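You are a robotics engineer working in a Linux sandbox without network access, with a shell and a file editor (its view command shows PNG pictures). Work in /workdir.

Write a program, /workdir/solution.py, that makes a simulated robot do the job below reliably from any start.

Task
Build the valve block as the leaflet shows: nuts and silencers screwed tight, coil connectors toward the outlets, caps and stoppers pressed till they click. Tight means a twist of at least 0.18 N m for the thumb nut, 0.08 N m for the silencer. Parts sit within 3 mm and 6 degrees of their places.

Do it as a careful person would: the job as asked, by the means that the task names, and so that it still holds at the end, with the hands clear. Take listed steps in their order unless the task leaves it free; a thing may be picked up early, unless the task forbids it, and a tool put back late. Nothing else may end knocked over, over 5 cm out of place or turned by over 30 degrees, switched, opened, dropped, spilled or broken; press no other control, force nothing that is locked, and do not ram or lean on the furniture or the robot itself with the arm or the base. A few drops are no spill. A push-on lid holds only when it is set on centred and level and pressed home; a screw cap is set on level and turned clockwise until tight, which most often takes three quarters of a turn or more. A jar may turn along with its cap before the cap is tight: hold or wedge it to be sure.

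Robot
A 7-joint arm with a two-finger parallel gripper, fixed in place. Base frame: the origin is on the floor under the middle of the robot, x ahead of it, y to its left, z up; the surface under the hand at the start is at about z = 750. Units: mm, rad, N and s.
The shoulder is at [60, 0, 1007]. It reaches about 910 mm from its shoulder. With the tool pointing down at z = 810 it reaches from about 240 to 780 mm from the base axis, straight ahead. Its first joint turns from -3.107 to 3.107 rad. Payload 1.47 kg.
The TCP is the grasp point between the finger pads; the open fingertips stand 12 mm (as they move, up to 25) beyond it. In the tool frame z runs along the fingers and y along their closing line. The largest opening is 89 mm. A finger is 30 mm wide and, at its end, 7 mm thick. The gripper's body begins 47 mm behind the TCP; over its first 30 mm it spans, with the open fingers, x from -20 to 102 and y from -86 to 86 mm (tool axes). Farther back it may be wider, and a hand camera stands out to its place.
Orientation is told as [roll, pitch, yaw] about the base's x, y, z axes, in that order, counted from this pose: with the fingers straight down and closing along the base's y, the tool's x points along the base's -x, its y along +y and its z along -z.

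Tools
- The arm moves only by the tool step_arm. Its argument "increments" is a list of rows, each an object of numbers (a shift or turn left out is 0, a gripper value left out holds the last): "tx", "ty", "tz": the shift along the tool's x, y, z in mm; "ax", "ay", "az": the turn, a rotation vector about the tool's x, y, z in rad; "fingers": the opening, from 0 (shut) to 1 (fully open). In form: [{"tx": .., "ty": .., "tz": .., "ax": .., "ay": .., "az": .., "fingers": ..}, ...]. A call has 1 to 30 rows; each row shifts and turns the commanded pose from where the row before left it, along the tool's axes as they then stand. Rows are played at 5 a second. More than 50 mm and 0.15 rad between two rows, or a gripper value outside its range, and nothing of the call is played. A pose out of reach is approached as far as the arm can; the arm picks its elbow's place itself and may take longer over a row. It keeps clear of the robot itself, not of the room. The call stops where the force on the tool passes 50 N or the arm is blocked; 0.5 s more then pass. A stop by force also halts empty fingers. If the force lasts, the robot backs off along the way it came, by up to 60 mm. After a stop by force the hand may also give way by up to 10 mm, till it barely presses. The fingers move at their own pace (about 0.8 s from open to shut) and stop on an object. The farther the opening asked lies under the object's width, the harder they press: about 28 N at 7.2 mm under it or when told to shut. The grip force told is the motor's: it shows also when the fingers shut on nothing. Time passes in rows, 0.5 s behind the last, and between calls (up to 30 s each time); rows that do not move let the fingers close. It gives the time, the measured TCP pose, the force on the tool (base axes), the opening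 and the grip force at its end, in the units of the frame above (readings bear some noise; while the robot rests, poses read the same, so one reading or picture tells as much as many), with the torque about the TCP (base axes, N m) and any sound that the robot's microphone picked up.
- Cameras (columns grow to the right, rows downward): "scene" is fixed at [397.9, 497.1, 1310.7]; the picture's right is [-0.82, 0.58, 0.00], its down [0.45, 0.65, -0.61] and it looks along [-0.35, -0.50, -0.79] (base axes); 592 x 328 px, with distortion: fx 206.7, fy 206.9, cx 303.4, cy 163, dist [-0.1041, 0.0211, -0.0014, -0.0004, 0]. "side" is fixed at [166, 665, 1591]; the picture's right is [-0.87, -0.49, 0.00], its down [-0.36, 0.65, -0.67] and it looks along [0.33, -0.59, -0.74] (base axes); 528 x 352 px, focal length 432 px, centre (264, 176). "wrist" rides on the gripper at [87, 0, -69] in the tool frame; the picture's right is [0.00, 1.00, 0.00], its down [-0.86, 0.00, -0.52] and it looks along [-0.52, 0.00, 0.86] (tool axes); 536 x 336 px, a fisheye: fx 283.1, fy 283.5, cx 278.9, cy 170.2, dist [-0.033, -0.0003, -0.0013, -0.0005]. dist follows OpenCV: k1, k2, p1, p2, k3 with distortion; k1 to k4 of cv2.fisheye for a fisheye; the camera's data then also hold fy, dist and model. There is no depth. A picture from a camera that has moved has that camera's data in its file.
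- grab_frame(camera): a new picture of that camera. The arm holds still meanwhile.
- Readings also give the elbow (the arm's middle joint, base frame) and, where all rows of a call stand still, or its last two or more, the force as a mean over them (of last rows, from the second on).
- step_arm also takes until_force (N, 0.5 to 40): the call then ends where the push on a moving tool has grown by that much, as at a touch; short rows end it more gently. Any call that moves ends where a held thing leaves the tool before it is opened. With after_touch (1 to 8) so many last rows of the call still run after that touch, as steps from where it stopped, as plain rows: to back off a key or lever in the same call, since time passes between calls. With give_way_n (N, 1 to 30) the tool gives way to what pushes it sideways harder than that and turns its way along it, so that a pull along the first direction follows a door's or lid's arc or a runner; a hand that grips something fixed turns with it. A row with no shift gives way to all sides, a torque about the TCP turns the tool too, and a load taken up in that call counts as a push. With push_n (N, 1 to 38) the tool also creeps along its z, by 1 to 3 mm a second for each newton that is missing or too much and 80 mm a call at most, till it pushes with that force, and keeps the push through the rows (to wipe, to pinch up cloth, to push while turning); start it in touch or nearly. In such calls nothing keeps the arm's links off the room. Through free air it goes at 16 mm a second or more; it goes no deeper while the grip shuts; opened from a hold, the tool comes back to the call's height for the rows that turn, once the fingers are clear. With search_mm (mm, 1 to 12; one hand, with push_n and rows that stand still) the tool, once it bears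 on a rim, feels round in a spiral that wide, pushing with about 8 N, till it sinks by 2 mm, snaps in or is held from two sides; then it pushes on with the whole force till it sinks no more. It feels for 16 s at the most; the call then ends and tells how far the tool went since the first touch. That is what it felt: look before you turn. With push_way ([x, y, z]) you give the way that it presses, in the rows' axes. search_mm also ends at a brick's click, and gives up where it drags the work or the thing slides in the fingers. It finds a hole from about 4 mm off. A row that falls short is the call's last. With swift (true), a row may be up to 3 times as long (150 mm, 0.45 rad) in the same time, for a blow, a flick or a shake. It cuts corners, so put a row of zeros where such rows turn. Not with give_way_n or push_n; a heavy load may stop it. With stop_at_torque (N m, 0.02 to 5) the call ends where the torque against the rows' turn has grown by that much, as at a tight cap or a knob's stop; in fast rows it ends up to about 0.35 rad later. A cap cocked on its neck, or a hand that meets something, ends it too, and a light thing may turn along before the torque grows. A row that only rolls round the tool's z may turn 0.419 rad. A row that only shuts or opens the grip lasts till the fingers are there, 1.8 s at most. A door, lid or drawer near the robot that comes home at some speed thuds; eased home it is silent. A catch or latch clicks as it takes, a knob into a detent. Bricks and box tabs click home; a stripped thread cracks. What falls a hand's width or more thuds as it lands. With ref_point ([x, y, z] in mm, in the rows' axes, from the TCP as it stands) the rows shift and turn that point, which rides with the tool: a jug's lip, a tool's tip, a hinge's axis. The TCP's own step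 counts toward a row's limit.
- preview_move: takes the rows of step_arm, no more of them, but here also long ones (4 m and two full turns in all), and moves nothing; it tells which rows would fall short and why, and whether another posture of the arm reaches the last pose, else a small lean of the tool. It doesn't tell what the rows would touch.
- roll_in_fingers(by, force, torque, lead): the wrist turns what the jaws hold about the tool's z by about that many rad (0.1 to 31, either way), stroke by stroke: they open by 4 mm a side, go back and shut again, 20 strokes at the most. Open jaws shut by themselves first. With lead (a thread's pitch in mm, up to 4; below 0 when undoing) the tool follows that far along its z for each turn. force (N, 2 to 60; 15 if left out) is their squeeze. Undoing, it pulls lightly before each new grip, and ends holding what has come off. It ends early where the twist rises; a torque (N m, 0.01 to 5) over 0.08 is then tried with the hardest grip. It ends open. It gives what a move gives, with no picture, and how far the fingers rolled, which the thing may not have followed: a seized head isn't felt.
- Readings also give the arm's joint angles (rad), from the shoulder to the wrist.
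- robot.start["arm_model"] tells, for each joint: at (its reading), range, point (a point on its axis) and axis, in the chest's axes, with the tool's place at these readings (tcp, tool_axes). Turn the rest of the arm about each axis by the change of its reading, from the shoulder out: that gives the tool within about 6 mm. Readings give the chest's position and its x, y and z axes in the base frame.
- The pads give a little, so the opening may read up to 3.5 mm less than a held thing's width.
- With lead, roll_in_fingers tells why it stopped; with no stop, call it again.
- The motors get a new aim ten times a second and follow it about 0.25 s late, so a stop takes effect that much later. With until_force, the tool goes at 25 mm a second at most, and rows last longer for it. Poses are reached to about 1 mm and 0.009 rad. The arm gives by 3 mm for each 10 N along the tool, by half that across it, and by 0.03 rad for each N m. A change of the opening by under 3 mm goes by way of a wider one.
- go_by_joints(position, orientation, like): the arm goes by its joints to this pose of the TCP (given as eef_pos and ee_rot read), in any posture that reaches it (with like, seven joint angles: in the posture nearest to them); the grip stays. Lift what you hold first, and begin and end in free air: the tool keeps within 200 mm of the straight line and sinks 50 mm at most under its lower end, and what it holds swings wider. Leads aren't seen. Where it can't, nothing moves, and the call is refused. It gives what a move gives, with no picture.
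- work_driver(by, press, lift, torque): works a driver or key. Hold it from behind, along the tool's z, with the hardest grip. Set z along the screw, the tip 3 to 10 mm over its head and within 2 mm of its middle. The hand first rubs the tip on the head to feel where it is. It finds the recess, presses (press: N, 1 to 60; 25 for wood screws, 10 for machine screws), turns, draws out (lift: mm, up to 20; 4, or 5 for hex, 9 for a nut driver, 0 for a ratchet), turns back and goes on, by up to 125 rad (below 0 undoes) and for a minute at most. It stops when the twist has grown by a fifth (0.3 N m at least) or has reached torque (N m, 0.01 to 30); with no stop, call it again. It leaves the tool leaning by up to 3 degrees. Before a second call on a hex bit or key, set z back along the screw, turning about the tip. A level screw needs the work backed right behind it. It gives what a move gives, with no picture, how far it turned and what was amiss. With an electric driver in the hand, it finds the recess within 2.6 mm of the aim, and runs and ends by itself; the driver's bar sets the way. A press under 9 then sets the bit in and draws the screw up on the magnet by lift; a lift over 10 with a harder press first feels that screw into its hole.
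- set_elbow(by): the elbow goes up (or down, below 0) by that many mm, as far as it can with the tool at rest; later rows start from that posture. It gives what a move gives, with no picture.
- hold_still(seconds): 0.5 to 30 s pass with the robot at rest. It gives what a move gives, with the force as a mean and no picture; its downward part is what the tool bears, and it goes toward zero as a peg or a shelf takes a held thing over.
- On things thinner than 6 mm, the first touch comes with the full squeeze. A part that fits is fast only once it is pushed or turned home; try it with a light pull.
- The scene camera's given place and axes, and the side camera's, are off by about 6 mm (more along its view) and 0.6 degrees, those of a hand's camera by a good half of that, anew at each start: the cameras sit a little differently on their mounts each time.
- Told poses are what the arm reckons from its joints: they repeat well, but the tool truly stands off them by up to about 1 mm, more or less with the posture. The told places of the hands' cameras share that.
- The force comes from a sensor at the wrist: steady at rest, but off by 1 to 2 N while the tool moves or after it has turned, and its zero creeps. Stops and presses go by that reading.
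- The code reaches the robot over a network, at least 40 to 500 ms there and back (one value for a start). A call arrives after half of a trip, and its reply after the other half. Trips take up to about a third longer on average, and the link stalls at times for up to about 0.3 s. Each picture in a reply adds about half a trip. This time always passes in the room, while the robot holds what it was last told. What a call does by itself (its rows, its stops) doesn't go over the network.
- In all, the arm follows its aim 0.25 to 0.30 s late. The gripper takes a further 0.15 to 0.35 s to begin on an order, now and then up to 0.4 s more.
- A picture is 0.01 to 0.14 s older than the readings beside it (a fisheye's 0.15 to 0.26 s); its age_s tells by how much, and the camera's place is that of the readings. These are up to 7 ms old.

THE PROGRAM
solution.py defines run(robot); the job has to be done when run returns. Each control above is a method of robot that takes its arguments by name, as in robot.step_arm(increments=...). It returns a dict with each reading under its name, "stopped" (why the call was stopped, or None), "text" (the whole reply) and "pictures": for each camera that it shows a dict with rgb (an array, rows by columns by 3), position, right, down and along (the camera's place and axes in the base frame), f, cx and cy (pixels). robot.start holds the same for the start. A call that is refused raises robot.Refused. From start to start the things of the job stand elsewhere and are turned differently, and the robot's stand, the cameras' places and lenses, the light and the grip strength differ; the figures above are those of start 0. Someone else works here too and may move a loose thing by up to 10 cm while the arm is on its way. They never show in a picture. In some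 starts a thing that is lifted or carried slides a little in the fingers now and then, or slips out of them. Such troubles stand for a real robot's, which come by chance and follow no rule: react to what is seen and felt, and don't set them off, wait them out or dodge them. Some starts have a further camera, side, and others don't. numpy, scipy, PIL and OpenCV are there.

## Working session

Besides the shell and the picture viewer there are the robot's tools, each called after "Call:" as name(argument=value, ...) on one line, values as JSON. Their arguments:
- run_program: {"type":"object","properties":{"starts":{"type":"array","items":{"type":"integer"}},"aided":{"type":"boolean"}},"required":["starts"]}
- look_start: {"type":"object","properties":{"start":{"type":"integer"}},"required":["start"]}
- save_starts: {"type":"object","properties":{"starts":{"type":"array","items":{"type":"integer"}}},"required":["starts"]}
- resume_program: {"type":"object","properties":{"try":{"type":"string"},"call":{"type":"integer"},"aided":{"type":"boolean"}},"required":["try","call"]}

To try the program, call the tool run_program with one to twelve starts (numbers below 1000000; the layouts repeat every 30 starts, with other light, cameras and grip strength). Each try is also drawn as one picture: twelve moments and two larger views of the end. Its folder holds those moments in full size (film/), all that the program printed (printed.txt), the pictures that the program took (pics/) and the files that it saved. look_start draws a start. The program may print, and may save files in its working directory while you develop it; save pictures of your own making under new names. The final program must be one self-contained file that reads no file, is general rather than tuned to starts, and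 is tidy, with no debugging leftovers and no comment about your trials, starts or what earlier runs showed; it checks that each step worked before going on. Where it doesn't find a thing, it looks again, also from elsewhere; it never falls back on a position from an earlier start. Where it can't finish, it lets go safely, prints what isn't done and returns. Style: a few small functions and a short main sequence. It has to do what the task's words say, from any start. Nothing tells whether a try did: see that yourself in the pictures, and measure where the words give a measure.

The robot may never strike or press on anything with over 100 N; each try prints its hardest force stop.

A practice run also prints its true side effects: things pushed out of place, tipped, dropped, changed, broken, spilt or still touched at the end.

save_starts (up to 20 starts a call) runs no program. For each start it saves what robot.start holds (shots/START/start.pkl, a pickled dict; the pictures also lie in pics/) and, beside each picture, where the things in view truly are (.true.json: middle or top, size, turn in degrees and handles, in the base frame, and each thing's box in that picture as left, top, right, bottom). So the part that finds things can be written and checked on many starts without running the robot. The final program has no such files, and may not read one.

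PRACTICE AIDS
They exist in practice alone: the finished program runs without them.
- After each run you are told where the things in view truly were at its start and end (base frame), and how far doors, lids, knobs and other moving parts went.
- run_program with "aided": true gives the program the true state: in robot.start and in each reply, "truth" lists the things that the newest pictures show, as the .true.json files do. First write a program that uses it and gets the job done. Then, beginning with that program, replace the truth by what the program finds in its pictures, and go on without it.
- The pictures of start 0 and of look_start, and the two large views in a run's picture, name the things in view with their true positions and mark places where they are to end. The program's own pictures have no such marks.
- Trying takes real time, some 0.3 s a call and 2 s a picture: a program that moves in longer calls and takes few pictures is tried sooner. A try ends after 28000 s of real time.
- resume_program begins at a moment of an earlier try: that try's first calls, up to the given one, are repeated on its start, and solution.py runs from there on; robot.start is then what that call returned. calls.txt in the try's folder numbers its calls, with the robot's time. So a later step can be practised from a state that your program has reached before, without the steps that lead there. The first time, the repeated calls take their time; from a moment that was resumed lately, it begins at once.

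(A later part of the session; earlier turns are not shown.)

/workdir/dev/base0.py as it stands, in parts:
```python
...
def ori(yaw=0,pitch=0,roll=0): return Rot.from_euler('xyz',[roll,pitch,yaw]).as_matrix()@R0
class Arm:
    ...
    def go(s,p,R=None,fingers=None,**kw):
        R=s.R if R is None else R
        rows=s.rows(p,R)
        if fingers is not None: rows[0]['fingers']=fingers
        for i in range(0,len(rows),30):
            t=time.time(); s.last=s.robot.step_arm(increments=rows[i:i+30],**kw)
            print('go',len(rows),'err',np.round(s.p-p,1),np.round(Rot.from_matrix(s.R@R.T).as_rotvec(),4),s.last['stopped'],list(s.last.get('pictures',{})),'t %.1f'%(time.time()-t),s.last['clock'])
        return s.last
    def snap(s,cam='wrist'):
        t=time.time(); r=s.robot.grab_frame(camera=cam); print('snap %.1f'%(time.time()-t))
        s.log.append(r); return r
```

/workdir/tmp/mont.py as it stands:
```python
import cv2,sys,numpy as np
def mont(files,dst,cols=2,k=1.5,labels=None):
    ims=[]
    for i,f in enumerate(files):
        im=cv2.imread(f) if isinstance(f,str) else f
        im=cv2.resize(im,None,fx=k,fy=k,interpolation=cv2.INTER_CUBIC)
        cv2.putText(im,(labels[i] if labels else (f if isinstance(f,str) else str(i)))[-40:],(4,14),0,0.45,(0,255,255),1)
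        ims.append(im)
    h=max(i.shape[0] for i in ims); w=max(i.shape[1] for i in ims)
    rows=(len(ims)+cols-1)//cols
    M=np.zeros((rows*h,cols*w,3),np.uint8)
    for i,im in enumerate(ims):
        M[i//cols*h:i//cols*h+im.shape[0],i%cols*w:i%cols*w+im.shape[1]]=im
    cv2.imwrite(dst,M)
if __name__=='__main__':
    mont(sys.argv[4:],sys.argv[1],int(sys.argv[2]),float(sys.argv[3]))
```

View /workdir/tmp/a.png

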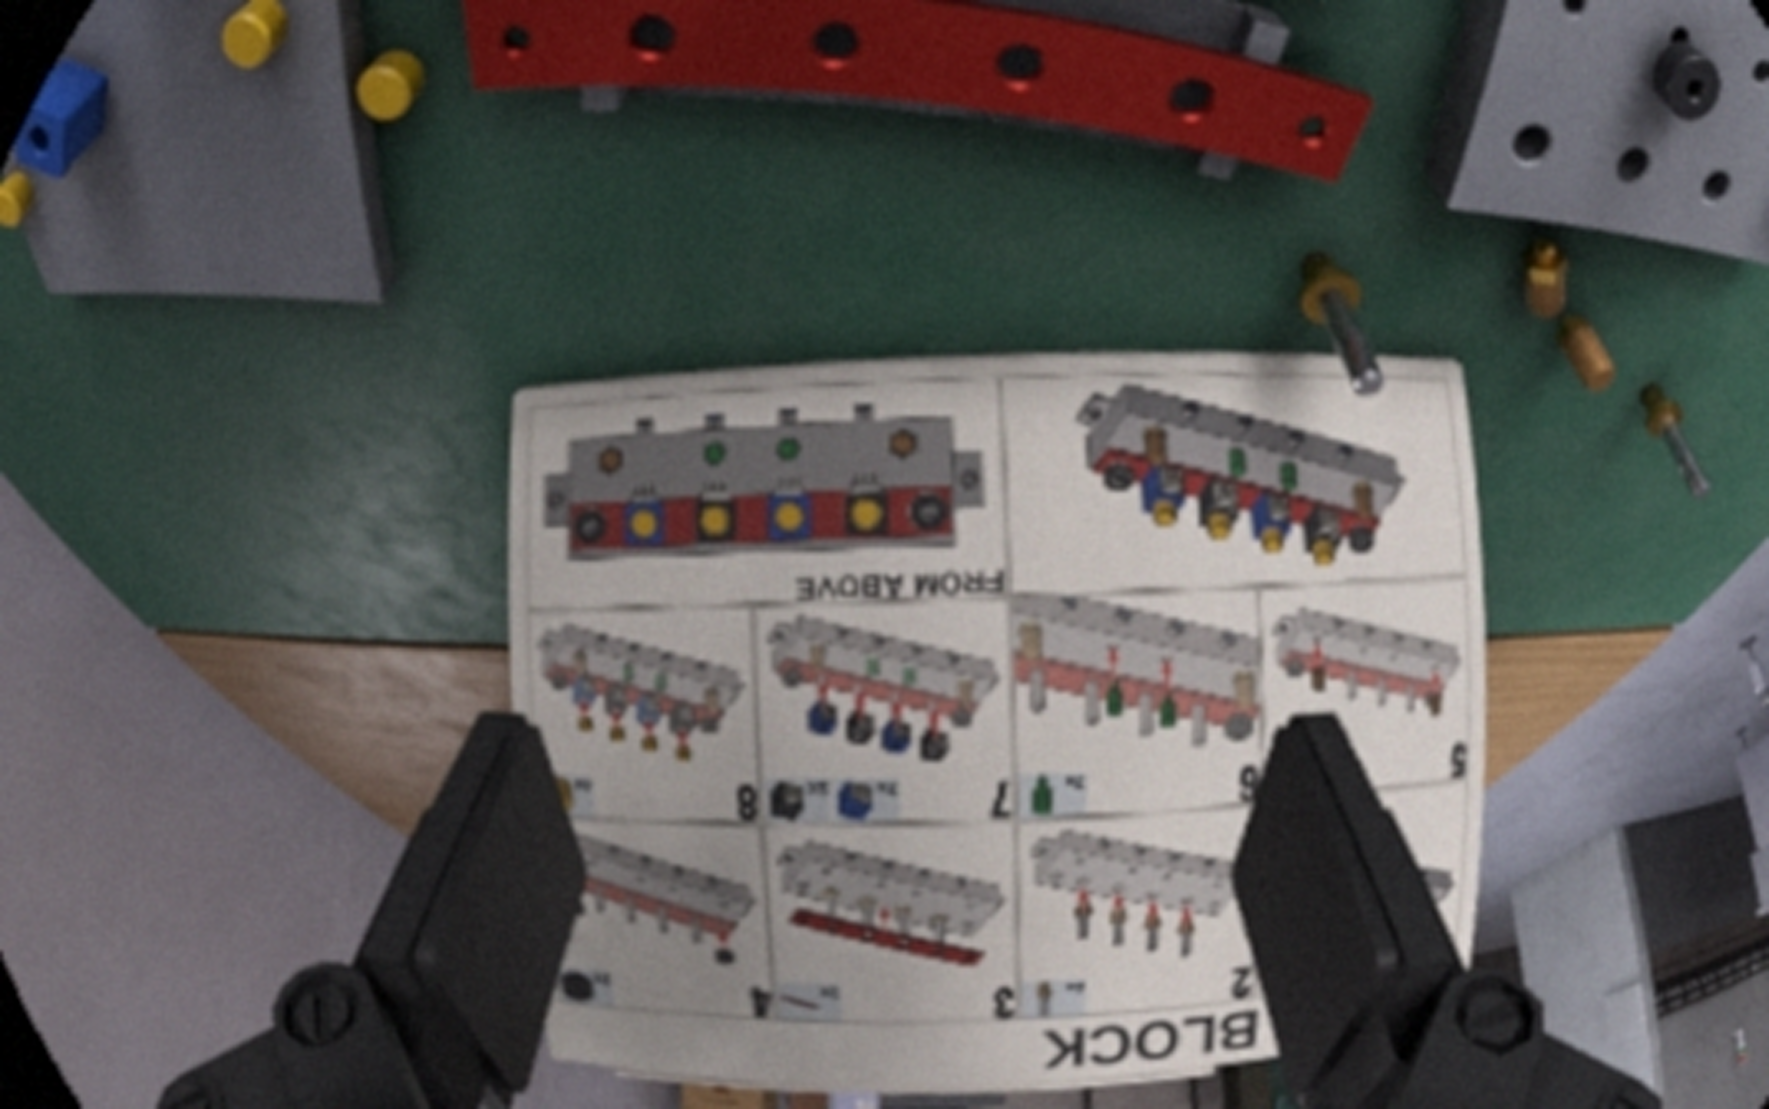

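View /workdir/tmp/b.png

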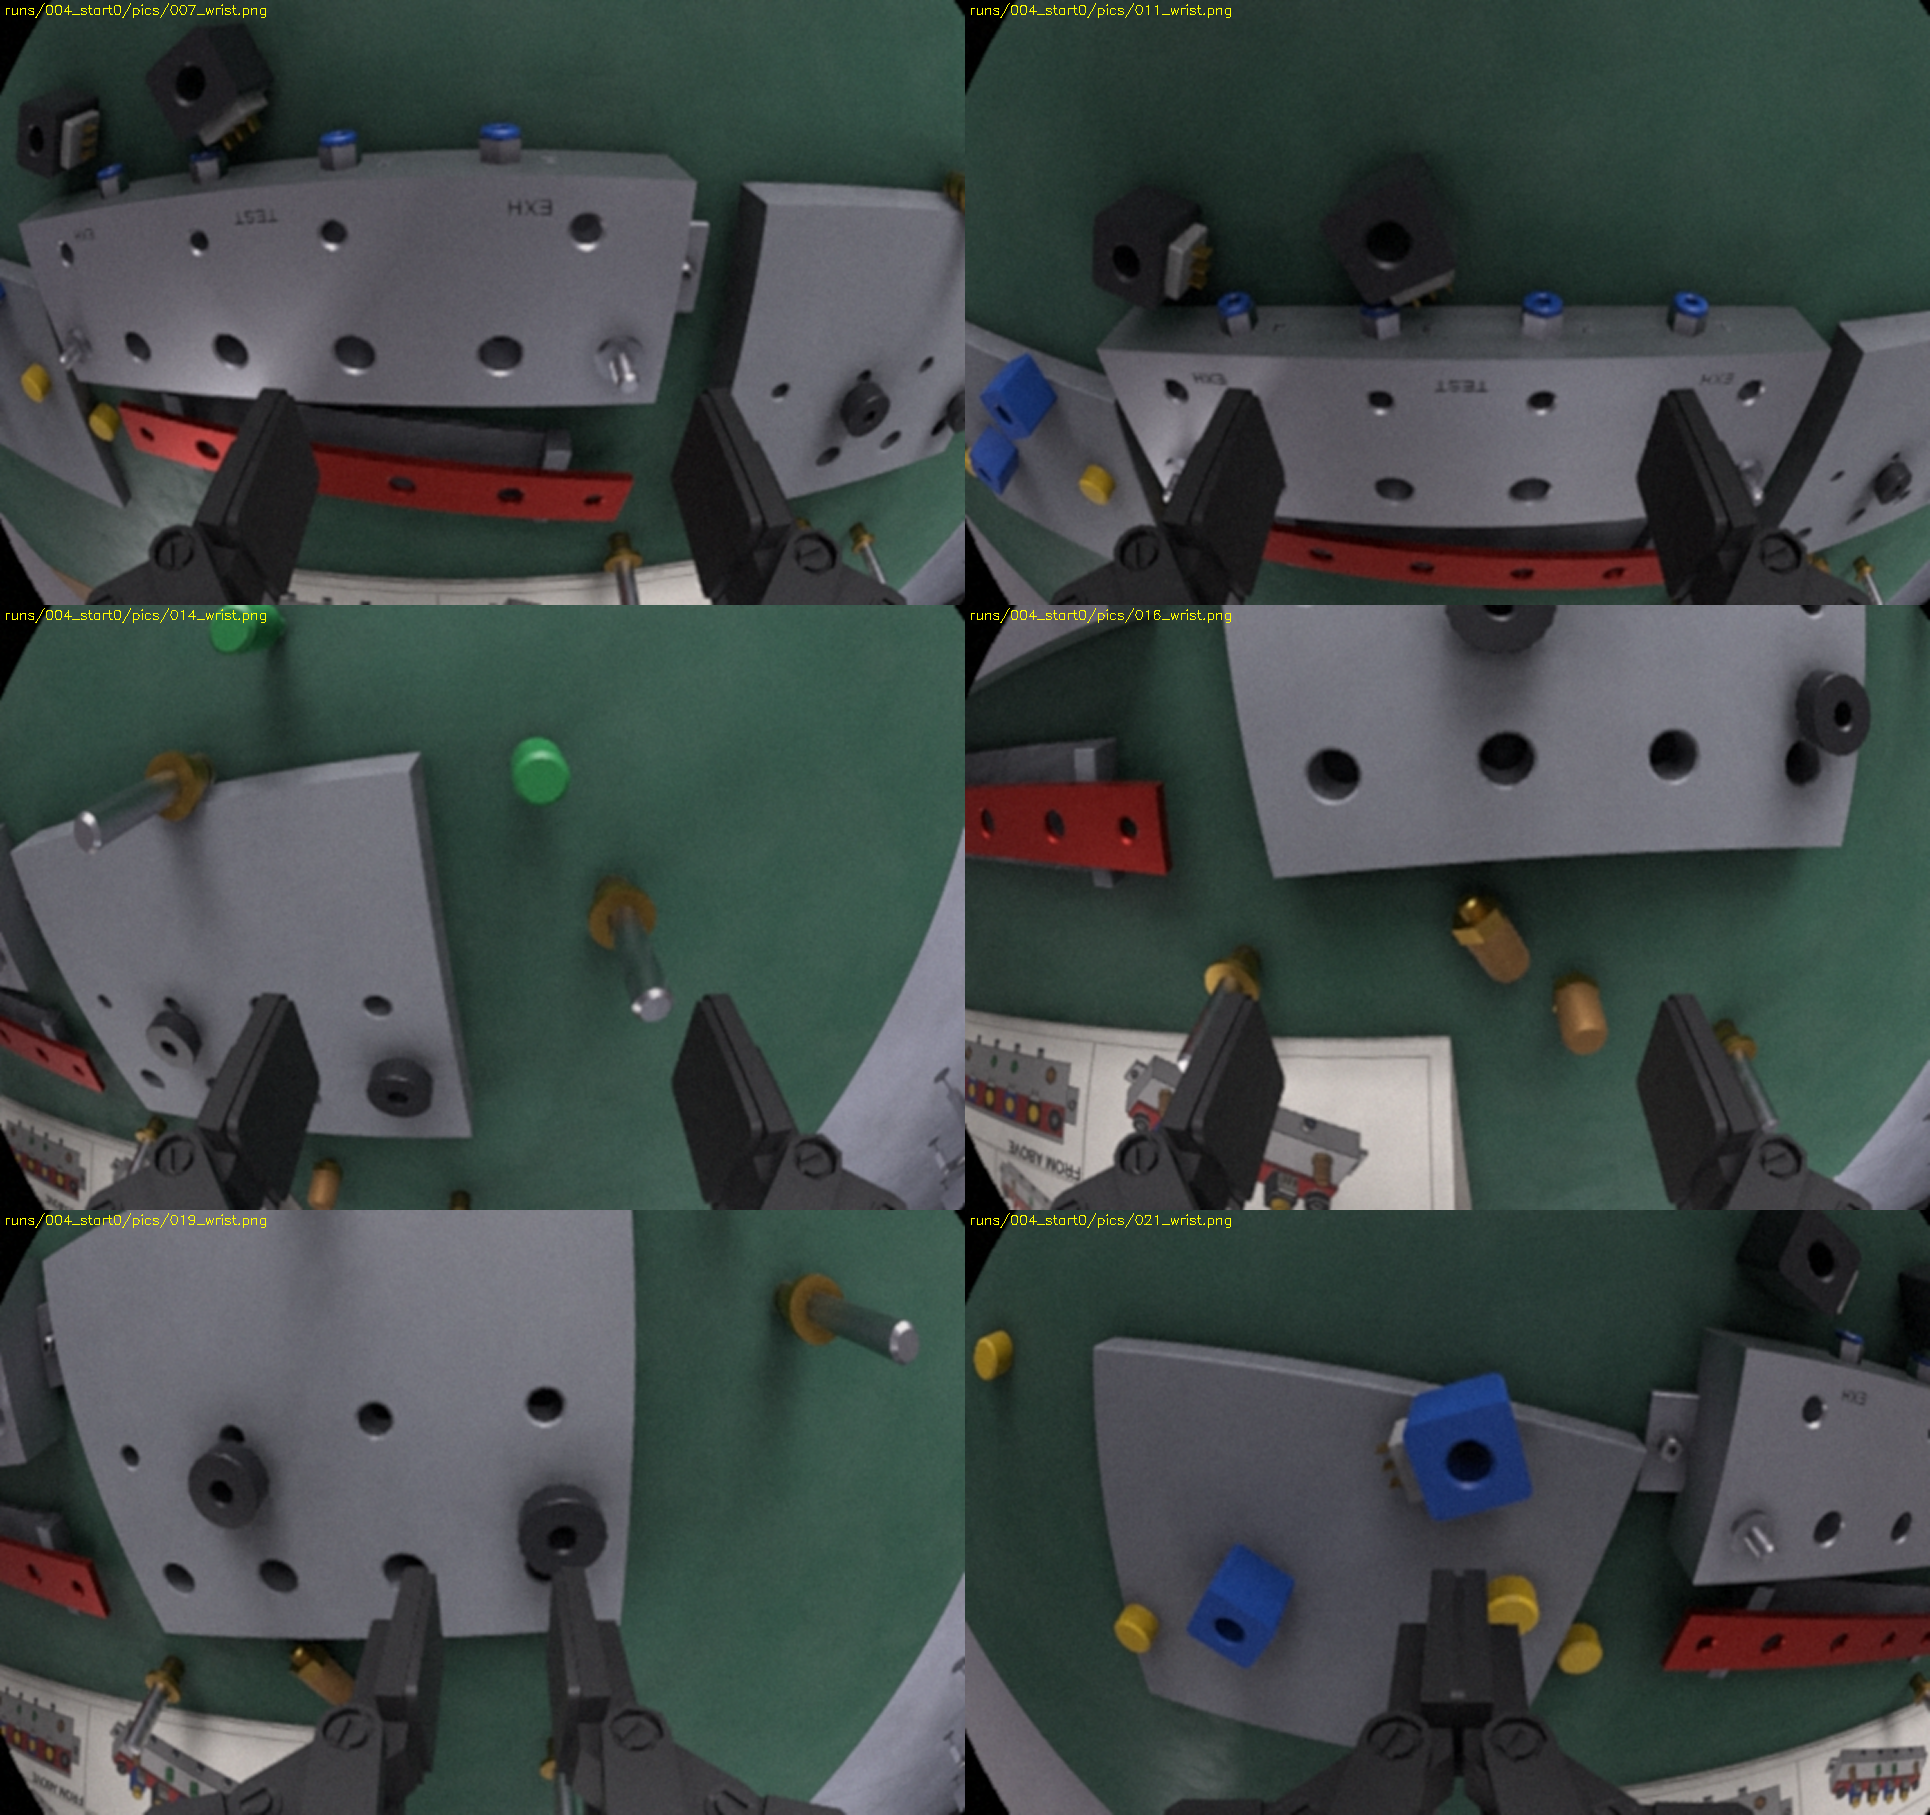

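```bash
cd /workdir; cat dev/base0.py > solution.py; cat >> solution.py <<'E'
def run(robot):
    a=Arm(robot)
    Z=[{}]
    def still(n=2,**k):
        a.last=robot.step_arm(increments=[dict(tx=0.,**k)]*n); print('still',a.last['eef_pos'],a.last['ee_rot'],a.last['grip_width'],a.last['clock'])
    def view(target,dist,yaw,pitch=0,roll=0):
        R=ori(yaw,pitch,roll)
        cam=np.array([87,0,-69.]); al=np.array([-0.52,0,0.86]); 
        p=np.array(target)-R@(cam+al*dist)
        a.go(p,R); still(); s=a.snap(); s['read']=a.last; print(a.last['joint angles'])
    a.go([480,0,950],ori(0)); print(a.last['eef_pos']); still(); still(); still()
    for d in (0.3,0.3,0.3,1,1,-1,-1,5,-5):
        a.last=robot.step_arm(increments=[dict(ty=d)]); print(d,a.last['eef_pos'],a.last['ee_rot'],a.last['clock'])
    print(robot.hold_still(seconds=0.5)['text'])
    r=robot.preview_move(increments=[dict(tx=-200.),dict(tx=-100.),dict(tx=-100.),dict(az=-2.)]); print(r)
    r=robot.preview_move(increments=[dict(tx=-100.)]); print(r)
    B=[560,0,785]
    view(B,260,0); view(B,200,0,0.45); view([560,80,785],170,0,0.3); view([560,-80,785],170,0,0.3)
    view(B,240,0.6,0.2); view(B,240,-0.8,0.2); view(B,240,-1.57,0.2); view(B,240,-2.3,0.2); view(B,240,-3.1,0.4); view(B,240,-3.9,0.2); view(B,240,-4.6,0.1)
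    view(B,240,-3.1,0.1); view(B,300,-1.57,0.0); view(B,400,0,0.3)
    view([600,300,775],300,0,0.3); view([600,300,775],220,-1,0.1); view([600,300,775],260,-2,0.2)
    view([600,-280,775],300,-2,0.3); view([600,-280,775],250,-1,0.1); view([600,-280,775],260,0,0.2)
    a.go([520,0,1100],ori(0,-0.4)); still(); a.snap()['read']=a.last
    a.go([520,200,1100],ori(-0.3,-0.4)); still(); a.snap()['read']=a.last
    a.go([520,-200,1100],ori(0.3,-0.4)); still(); a.snap()['read']=a.last
    a.go([450,0,900],ori(0,0))
    for f in (1,0.6,0.45,0.3,0.15,0):
        still(5,fingers=f); a.snap()['read']=a.last
    pickle.dump(a.log,open('log.pkl','wb'))
E
```

```text
(no output)
```

Call:
run_program(starts=[0])

```text
start 0: the program ran to its end; ended at 117 s after 98 calls; force stops 0; side effects: none; picture: runs/005_start0/film.png
truly, at the start (base frame, mm): valve cartridge middle [739.0, 156.0, 784.0], turned 25.0 degrees; solenoid coil middle [467.0, -18.0, 765.0], turned 116.0 degrees; valve cartridge middle [490.0, 300.0, 789.0], turned -97.0 degrees; solenoid coil middle [607.0, -321.0, 781.0], turned 50.0 degrees; valve cartridge middle [546.0, 454.0, 784.0], turned -108.0 degrees; solenoid coil middle [467.0, -108.0, 765.0], turned 156.0 degrees; valve cartridge middle [787.0, 384.0, 784.0], turned 79.0 degrees; solenoid coil middle [537.0, -233.0, 781.0], turned 16.0 degrees; retaining plate middle [651.0, 5.0, 769.0], turned -98.0 degrees; coil cap middle [647.0, -176.0, 757.0], turned 167.0 degrees; coil cap middle [606.0, -211.0, 773.0], turned -64.0 degrees; coil cap middle [629.0, -389.0, 773.0], turned -1.0 degrees; coil cap middle [487.0, -452.0, 757.0], turned 32.0 degrees; thumb nut middle [621.0, 369.0, 782.0], turned 75.0 degrees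; silencer middle [722.0, 262.0, 759.0], turned -61.0 degrees; test port stopper middle [444.0, 335.0, 767.0], turned 28.0 degrees
truly, at the end (base frame, mm): valve cartridge middle [739.0, 156.0, 784.0], turned 25.0 degrees; solenoid coil middle [467.0, -18.0, 765.0], turned 116.0 degrees; valve cartridge middle [490.0, 300.0, 789.0], turned -97.0 degrees; solenoid coil middle [607.0, -321.0, 781.0], turned 50.0 degrees; valve cartridge middle [546.0, 454.0, 784.0], turned -108.0 degrees; solenoid coil middle [467.0, -108.0, 765.0], turned 156.0 degrees; valve cartridge middle [787.0, 384.0, 784.0], turned 79.0 degrees; solenoid coil middle [537.0, -233.0, 781.0], turned 16.0 degrees; retaining plate middle [651.0, 5.0, 769.0], turned -98.0 degrees; coil cap middle [647.0, -176.0, 757.0], turned 167.0 degrees; coil cap middle [606.0, -211.0, 773.0], turned -64.0 degrees; coil cap middle [629.0, -389.0, 773.0], turned -1.0 degrees; coil cap middle [487.0, -452.0, 757.0], turned 32.0 degrees; thumb nut middle [621.0, 369.0, 782.0], turned 75.0 degrees; silencer middle [722.0, 262.0, 759.0], turned -61.0 degrees; test port stopper middle [444.0, 335.0, 767.0], turned 28.0 degrees
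1.4
snap 2.1
[0.812, 0.232, -0.86, 1.998, 0.223, 0.908, -0.192]
go 11 err [-0.7  0.5  0.4] [ 0.    -0.002  0.008] None [] t 2.1 54.5
still [559.3, 69.4, 974.1] [0.002, 0.0, -1.566] 88.8 55.5
snap 1.6
[0.726, 0.133, -0.62, 1.888, 0.084, 1.145, -1.501]
go 12 err [ 0.9 -1.4  0.2] [0.0029 0.004  0.0011] None [] t 2.6 59.2
still [526.7, -0.7, 1083.5] [0.003, 0.304, 0.002] 88.8 60.2
snap 1.6
[-0.433, 0.279, 0.532, 1.363, -0.11, 1.84, -3.053]
go 8 err [ 0.6 -1.   2.1] [ 0.0048 -0.005   0.0005] None [] t 1.9 63.5
still [589.4, 299.7, 976.3] [0.003, 0.296, 0.002] 88.8 65.4
snap 2.0
[0.234, 0.899, 0.565, 0.74, -0.257, 1.826, -2.515]
go 8 err [-0.6  0.1  0.7] [-0.0077  0.001  -0.0035] None [] t 1.8 67.9
still [591.1, 313.4, 897.8] [-0.005, 0.096, -1.0] 88.8 69.0
snap 1.7
[0.183, 0.606, 0.426, 1.459, -0.155, 1.133, -1.534]
go 8 err [ 1.1 -0.1  0.8] [0.0026 0.0009 0.0004] None [] t 1.8 71.7
still [607.5, 314.7, 936.2] [-0.002, 0.202, -1.998] 88.8 72.8
snap 1.5
[0.255, 0.468, 0.281, 1.574, -0.003, 0.955, -0.644]
go 14 err [-0.9  0.8 -0.5] [ 0.001  -0.0026 -0.0066] None [] t 3.0 77.2
still [602.4, -271.1, 974.1] [0.002, 0.302, -2.006] 88.8 79.1
snap 1.4
[-0.567, 0.501, -0.01, 1.363, 0.314, 1.333, -1.796]
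go 8 err [ 0.1 -0.1  0.7] [0.002  0.0025 0.0051] None [] t 1.5 81.6
still [584.8, -256.2, 924.9] [-0.002, 0.105, -0.996] 88.8 82.7
snap 1.8
[-0.548, 0.497, 0.098, 1.478, 0.005, 1.26, -2.608]
go 8 err [0.3 0.9 0.3] [-0.0029 -0.001  -0.0014] None [] t 1.9 86.0
still [583.3, -279.9, 936.3] [-0.002, 0.197, -0.002] 88.8 87.9
snap 1.8
[-1.129, 1.335, 1.784, 1.157, -1.419, 2.054, -3.06]
go 8 err [ 0.8 -0.7 -1. ] [ 0.0018 -0.     -0.0012] None [] t 1.8 91.2
still [519.8, -0.0, 1100.4] [0.002, -0.4, -0.002] 88.8 93.1
snap 2.3
go 5 err [ 0.2 -0.4 -1.1] [-0.0044 -0.0018 -0.0056] None [] t 1.1 94.9
still [519.7, 200.0, 1098.7] [-0.002, -0.405, -0.3] 88.8 96.0
snap 2.7
go 9 err [ 0.7 -0.7 -0.3] [0.0038 0.0033 0.0019] None [] t 1.6 98.7
still [521.1, -200.2, 1099.3] [0.005, -0.394, 0.3] 88.8 99.8
snap 2.4
go 7 err [ 0.5  0.3 -0.1] [ 0.001 -0.002 -0.004] None [] t 1.7 102.9
still [450.6, 0.3, 899.9] [0.001, -0.002, -0.004] 88.8 104.6
snap 2.6
still [450.5, 0.3, 899.9] [0.001, -0.002, -0.004] 52.8 107.9
snap 1.8
still [450.5, 0.3, 899.9] [0.001, -0.002, -0.004] 40.0 110.2
snap 2.2
still [450.5, 0.3, 899.9] [0.001, -0.002, -0.004] 26.8 112.5
snap 1.5
still [450.5, 0.3, 899.9] [0.001, -0.002, -0.004] 12.8 114.7
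snap 1.6
still [450.5, 0.3, 899.9] [0.001, -0.002, -0.004] 0.0 117.0
snap 2.1
```

```bash
cd /workdir; cut -c1-600 runs/005_start0/printed.txt | head -75; P=runs/005_start0/pics; ls $P/*wrist.png | wc -l; python3 tmp/mont.py tmp/a.png 5 0.7 $(ls $P/*wrist.png)
```

```text
go 3 err [-0.4  0.6  0.5] [-0.004  0.003  0.   ] None [] t 1.1 1.3
[479.6, 0.6, 950.5]
still [479.6, 0.4, 950.3] [-0.002, 0.0, -0.001] 88.8 2.3
still [479.6, 0.4, 950.4] [-0.002, 0.0, -0.001] 88.8 3.4
still [479.6, 0.4, 950.4] [-0.002, 0.0, -0.001] 88.8 4.5
0.3 [479.6, 0.4, 950.4] [-0.002, 0.0, -0.001] 5.4
0.3 [479.6, 0.4, 950.4] [-0.002, 0.0, -0.001] 6.3
0.3 [480.2, 1.1, 950.3] [-0.002, 0.0, -0.001] 7.1
1 [480.0, 2.6, 950.4] [-0.002, 0.0, -0.001] 8.0
1 [480.0, 2.6, 950.3] [-0.002, 0.0, -0.001] 8.9
-1 [480.0, 2.6, 950.3] [-0.002, 0.0, -0.001] 9.8
-1 [480.1, 1.1, 950.4] [-0.002, 0.0, -0.001] 10.7
5 [479.5, 5.7, 950.4] [-0.002, 0.0, -0.001] 11.6
-5 [480.3, 1.1, 950.3] [-0.002, 0.0, -0.001] 12.4
clock: 13.6
eef_pos: [480.3, 1.2, 950.4]
ee_rot: [-0.002, 0.0, -0.001]
ft_force: [0.1, 0.1, -0.1]
mean force: [0.11, 0.1, -0.16]
ft_torque: [-0.01, 0.01, -0.01]
grip_width: 88.8
grip_force: 0.1
joint angles: [1.518, -0.737, -1.269, 2.196, -0.731, 1.297, -2.555]
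elbow: [100.1, -188.0, 1235.0]
chest position: [-0.0, -0.1, 1007.0]
chest axes: [[1.0, 0.0, 0.0], [0.0, 1.0, 0.0], [0.0, 0.0, 1.0]]
{'stopped': None, 'text': 'would fall short: row 2, 3, 4 (row 2: the arm is stretched; short by 24.0 mm and 0.0 rad; no clear posture reaches the last pose from here)', 'would fall short': 'row 2, 3, 4 (row 2: the arm is stretched; short by 24.0 mm and 0.0 rad; no clear posture reaches the last pose from here)', 'pictures': {}}
{'stopped': None, 'text': 'every row is in reach', 'every row is in reach': '', 'pictures': {}}
go 1 err [-0.8  0.3 -0.6] [-0.002  0.002 -0.001] None [] t 0.7 14.8
still [511.4, -0.2, 939.4] [-0.002, 0.0, -0.001] 88.8 15.8
snap 2.4
[1.658, -0.702, -1.415, 2.108, -0.735, 1.262, -2.583]
go 4 err [ 0.4 -0.4 -0.7] [ 0.0036  0.002  -0.0037] None [] t 1.2 17.5
still [589.3, 0.8, 884.5] [0.004, 0.45, 0.005] 88.8 18.6
snap 1.7
[2.499, -0.988, -2.019, 1.262, -0.688, 1.803, -2.723]
go 2 err [ 0.  -1.   0.3] [-0.0029  0.     -0.0011] None [] t 1.0 19.9
still [581.2, 79.7, 859.7] [0.0, 0.3, 0.0] 88.8 21.1
snap 2.1
[2.464, -0.93, -1.96, 1.545, -0.712, 1.524, -2.539]
go 4 err [0.4 1.6 0.1] [0.0029 0.     0.0021] None [] t 1.1 22.8
still [582.1, -79.6, 859.3] [0.0, 0.3, 0.0] 88.8 23.9
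snap 1.5
[2.208, -0.925, -1.969, 1.534, -0.773, 1.562, -2.8]
go 5 err [-0.6 -0.4 -0.4] [ 0.0006 -0.0008 -0.001 ] None [] t 1.4 26.0
still [551.7, -5.6, 927.1] [0.0, 0.201, 0.599] 88.8 27.1
snap 2.2
[2.075, -1.005, -1.534, 1.754, -0.991, 1.703, -3.061]
go 10 err [-0.3  0.7 -0.5] [0.0007 0.0007 0.003 ] None [] t 1.9 30.0
still [553.6, 7.3, 927.0] [0.0, 0.203, -0.797] 88.8 31.1
snap 1.5
[1.96, -0.878, -1.627, 1.81, -0.702, 1.428, -1.838]
go 6 err [-0.4 -0.9 -0.4] [-0.002  0.    -0.006] None [] t 1.4 33.2
still [559.6, 9.2, 927.0] [0.002, 0.201, -1.572] 88.8 34.3
snap 1.6
[1.829, -0.731, -1.639, 1.962, -0.588, 1.15, -1.162]
go 6 err [ 0.2  0.  -0.2] [-0.0062 -0.001   0.001 ] None [] t 1.3 36.4
still [566.7, 7.4, 927.1] [0.005, 0.196, -2.297] 88.8 37.4
snap 1.5
[1.754, -0.506, -1.662, 2.091, -0.475, 0.904, -0.524]
go 6 err [-0.   1.4 -0.3] [-0.0001  0.002  -0.007 ] None [] t 1.5 39.5
still [541.2, 0.4, 926.3] [0.0, 0.398, -3.104] 88.8 40.6
snap 1.5
[1.094, -0.276, -1.107, 2.44, -0.487, 0.469, 0.312]
go 6 err [-0.5 -0.7 -0.1] [ 0.0028 -0.0013  0.0014] None [] t 1.5 42.9
still [566.5, -7.4, 927.1] [-0.003, 0.199, 2.384] 88.8 44.0
snap 1.6
[1.122, 0.152, -1.121, 2.126, 0.002, 0.803, 0.773]
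go 6 err [0.7 0.  0.4] [ 0.0015 -0.0048 -0.0017] None [] t 1.5 46.1
still [563.2, -23.4, 925.8] [-0.005, 0.099, 1.684] 88.8 47.2
snap 1.5
[1.049, 0.309, -1.143, 1.997, 0.218, 1.0, 1.269]
go 11 err [ 0.5 -0.9 -0.2] [-0.0052  0.0058 -0.0035] None [] t 1.9 50.3
still [584.3, 0.2, 925.1] [0.005, 0.094, -3.107] 88.8 51.4
snap 2.1
30
```

View /workdir/tmp/a.png

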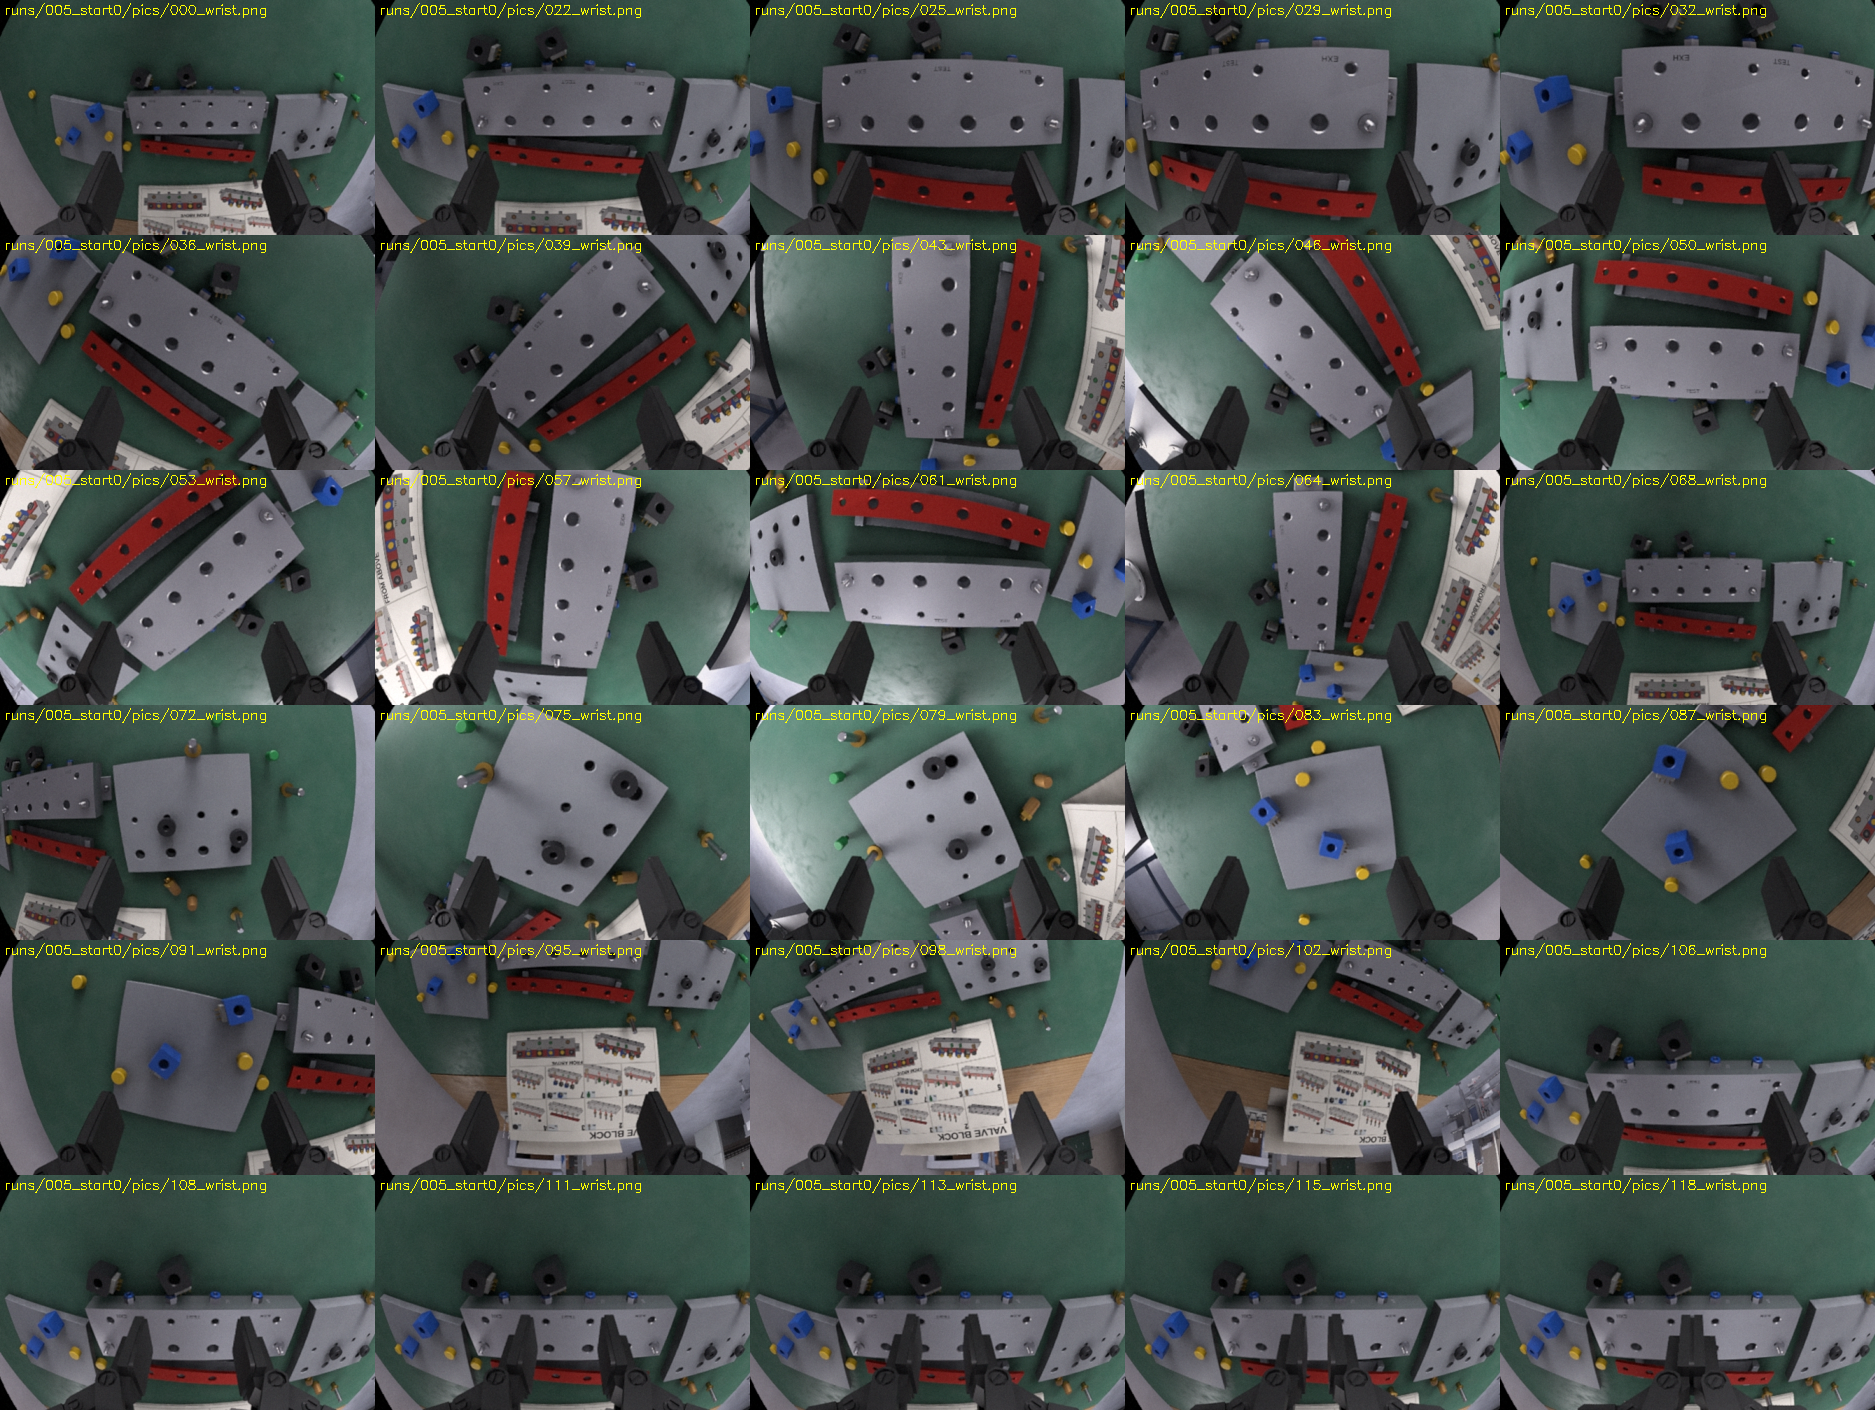

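```bash
cd /workdir; cat > dev/geo.py <<'E'
import numpy as np, cv2, pickle
from scipy.spatial.transform import Rotation as Rot
class View:
    def __init__(s,pic,corr=np.zeros(6)):
        s.pic=pic; s.rgb=pic['rgb']
        A=np.array([pic['right'],pic['down'],pic['along']]).T
        u,_,vt=np.linalg.svd(A); s.A0=u@vt; s.c0=np.array(pic['position'],float)
        s.f=np.array([pic['f'],pic.get('fy',pic['f'])]); s.c=np.array([pic['cx'],pic['cy']]); s.k=np.array(pic.get('dist',[0]*5)); s.model=pic.get('model')
        s.set(corr)
    def set(s,corr):
        s.A=s.A0@Rot.from_rotvec(corr[3:]).as_matrix(); s.p=s.c0+s.A0@corr[:3]
    def proj(s,X):
        q=(np.asarray(X,float)-s.p)@s.A
        if s.model=='fisheye':
            r=np.hypot(q[...,0],q[...,1])+1e-9; t=np.arctan2(r,q[...,2]); t2=t*t; k=s.k
            d=t*(1+t2*(k[0]+t2*(k[1]+t2*(k[2]+t2*k[3]))))/r
            return q[...,:2]*d[...,None]*s.f+s.c
        x=q[...,:2]/q[...,2:]; r2=(x**2).sum(-1)[...,None]; k=s.k
        return x*(1+k[0]*r2+k[1]*r2*r2)*s.f+s.c
    def ray(s,uv):
        x=(np.asarray(uv,float)-s.c)/s.f; d=np.hypot(x[...,0],x[...,1])+1e-9
        if s.model=='fisheye':
            t=d.copy(); k=s.k
            for _ in range(8):
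                t2=t*t; t=d/(1+t2*(k[0]+t2*(k[1]+t2*(k[2]+t2*k[3]))))
            v=np.concatenate([x*(np.sin(t)/d)[...,None],np.cos(t)[...,None]],-1)
        else:
            v=np.concatenate([x,np.ones_like(d)[...,None]],-1); v/=np.linalg.norm(v,axis=-1,keepdims=True)
        return v@s.A.T
    def hit(s,uv,z):
        d=s.ray(uv); return s.p+d*((z-s.p[2])/d[...,2])[...,None]
    def warp(s,X,img=None):
        uv=s.proj(X).astype(np.float32)
        return cv2.remap(s.rgb if img is None else img,uv[...,0],uv[...,1],cv2.INTER_CUBIC)
    def ortho(s,x0,x1,y0,y1,z,res=0.5):
        xs=np.arange(x0,x1,res); ys=np.arange(y0,y1,res)
        X=np.stack(list(np.meshgrid(xs,ys,indexing='ij'))+[np.full((len(xs),len(ys)),z)],-1)
        return s.warp(X)
def save(f,rgb): cv2.imwrite(f,rgb[...,::-1])
def tri(views,uvs):
    A=np.zeros((3,3)); b=np.zeros(3)
    for v,uv in zip(views,uvs):
        d=v.ray(uv); P=np.eye(3)-np.outer(d,d); A+=P; b+=P@v.p
    return np.linalg.solve(A,b)
E
cat > tmp/t1.py <<'E'
import sys; sys.path+=['dev','tmp']
from geo import *; from mont import mont
L=pickle.load(open('runs/005_start0/log.pkl','rb'))
V=[View(r['pictures']['wrist']) for r in L]
ims=[v.ortho(490,630,-190,190,786,0.6)[...,::-1].copy() for v in V[:12]]
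mont(ims,'tmp/a.png',3,1)
R0=np.diag([-1.,1,-1])
for r,v in zip(L,V):
    R=Rot.from_euler('xyz',r['read']['ee_rot']).as_matrix()@R0
    print(np.round(R.T@(v.c0-r['read']['eef_pos']),2),np.round(Rot.from_matrix(R.T@v.A0).as_rotvec(),4),r['pictures']['wrist']['age_s'])
E
python3 tmp/t1.py | head -14
```

```text
[ 87.5   -0.53 -70.3 ] [-0.4244 -0.4264  1.5289] 0.233
[ 87.38  -0.38 -70.07] [-0.4228 -0.4265  1.53  ] 0.25
[ 87.68  -0.8  -69.91] [-0.4239 -0.427   1.5289] 0.258
[ 87.52  -0.7  -69.75] [-0.423  -0.4269  1.5289] 0.245
[ 87.66   0.24 -69.6 ] [-0.4252 -0.4258  1.5298] 0.242
[ 86.92  -1.04 -69.81] [-0.4246 -0.4292  1.5289] 0.231
[ 86.25  -0.44 -70.19] [-0.4263 -0.4294  1.5284] 0.252
[ 85.93  -0.28 -70.31] [-0.4279 -0.4268  1.5287] 0.239
[ 86.2    0.77 -70.07] [-0.4285 -0.426   1.5289] 0.236
[ 86.72   0.85 -69.84] [-0.4263 -0.4249  1.5282] 0.247
[ 87.24   0.58 -69.92] [-0.4249 -0.4234  1.5299] 0.254
[ 85.81   0.78 -70.25] [-0.4276 -0.4248  1.5287] 0.257
[ 85.71  -0.85 -70.2 ] [-0.4253 -0.4287  1.5276] 0.246
[ 87.39  -0.87 -69.74] [-0.4253 -0.4255  1.5297] 0.244
```

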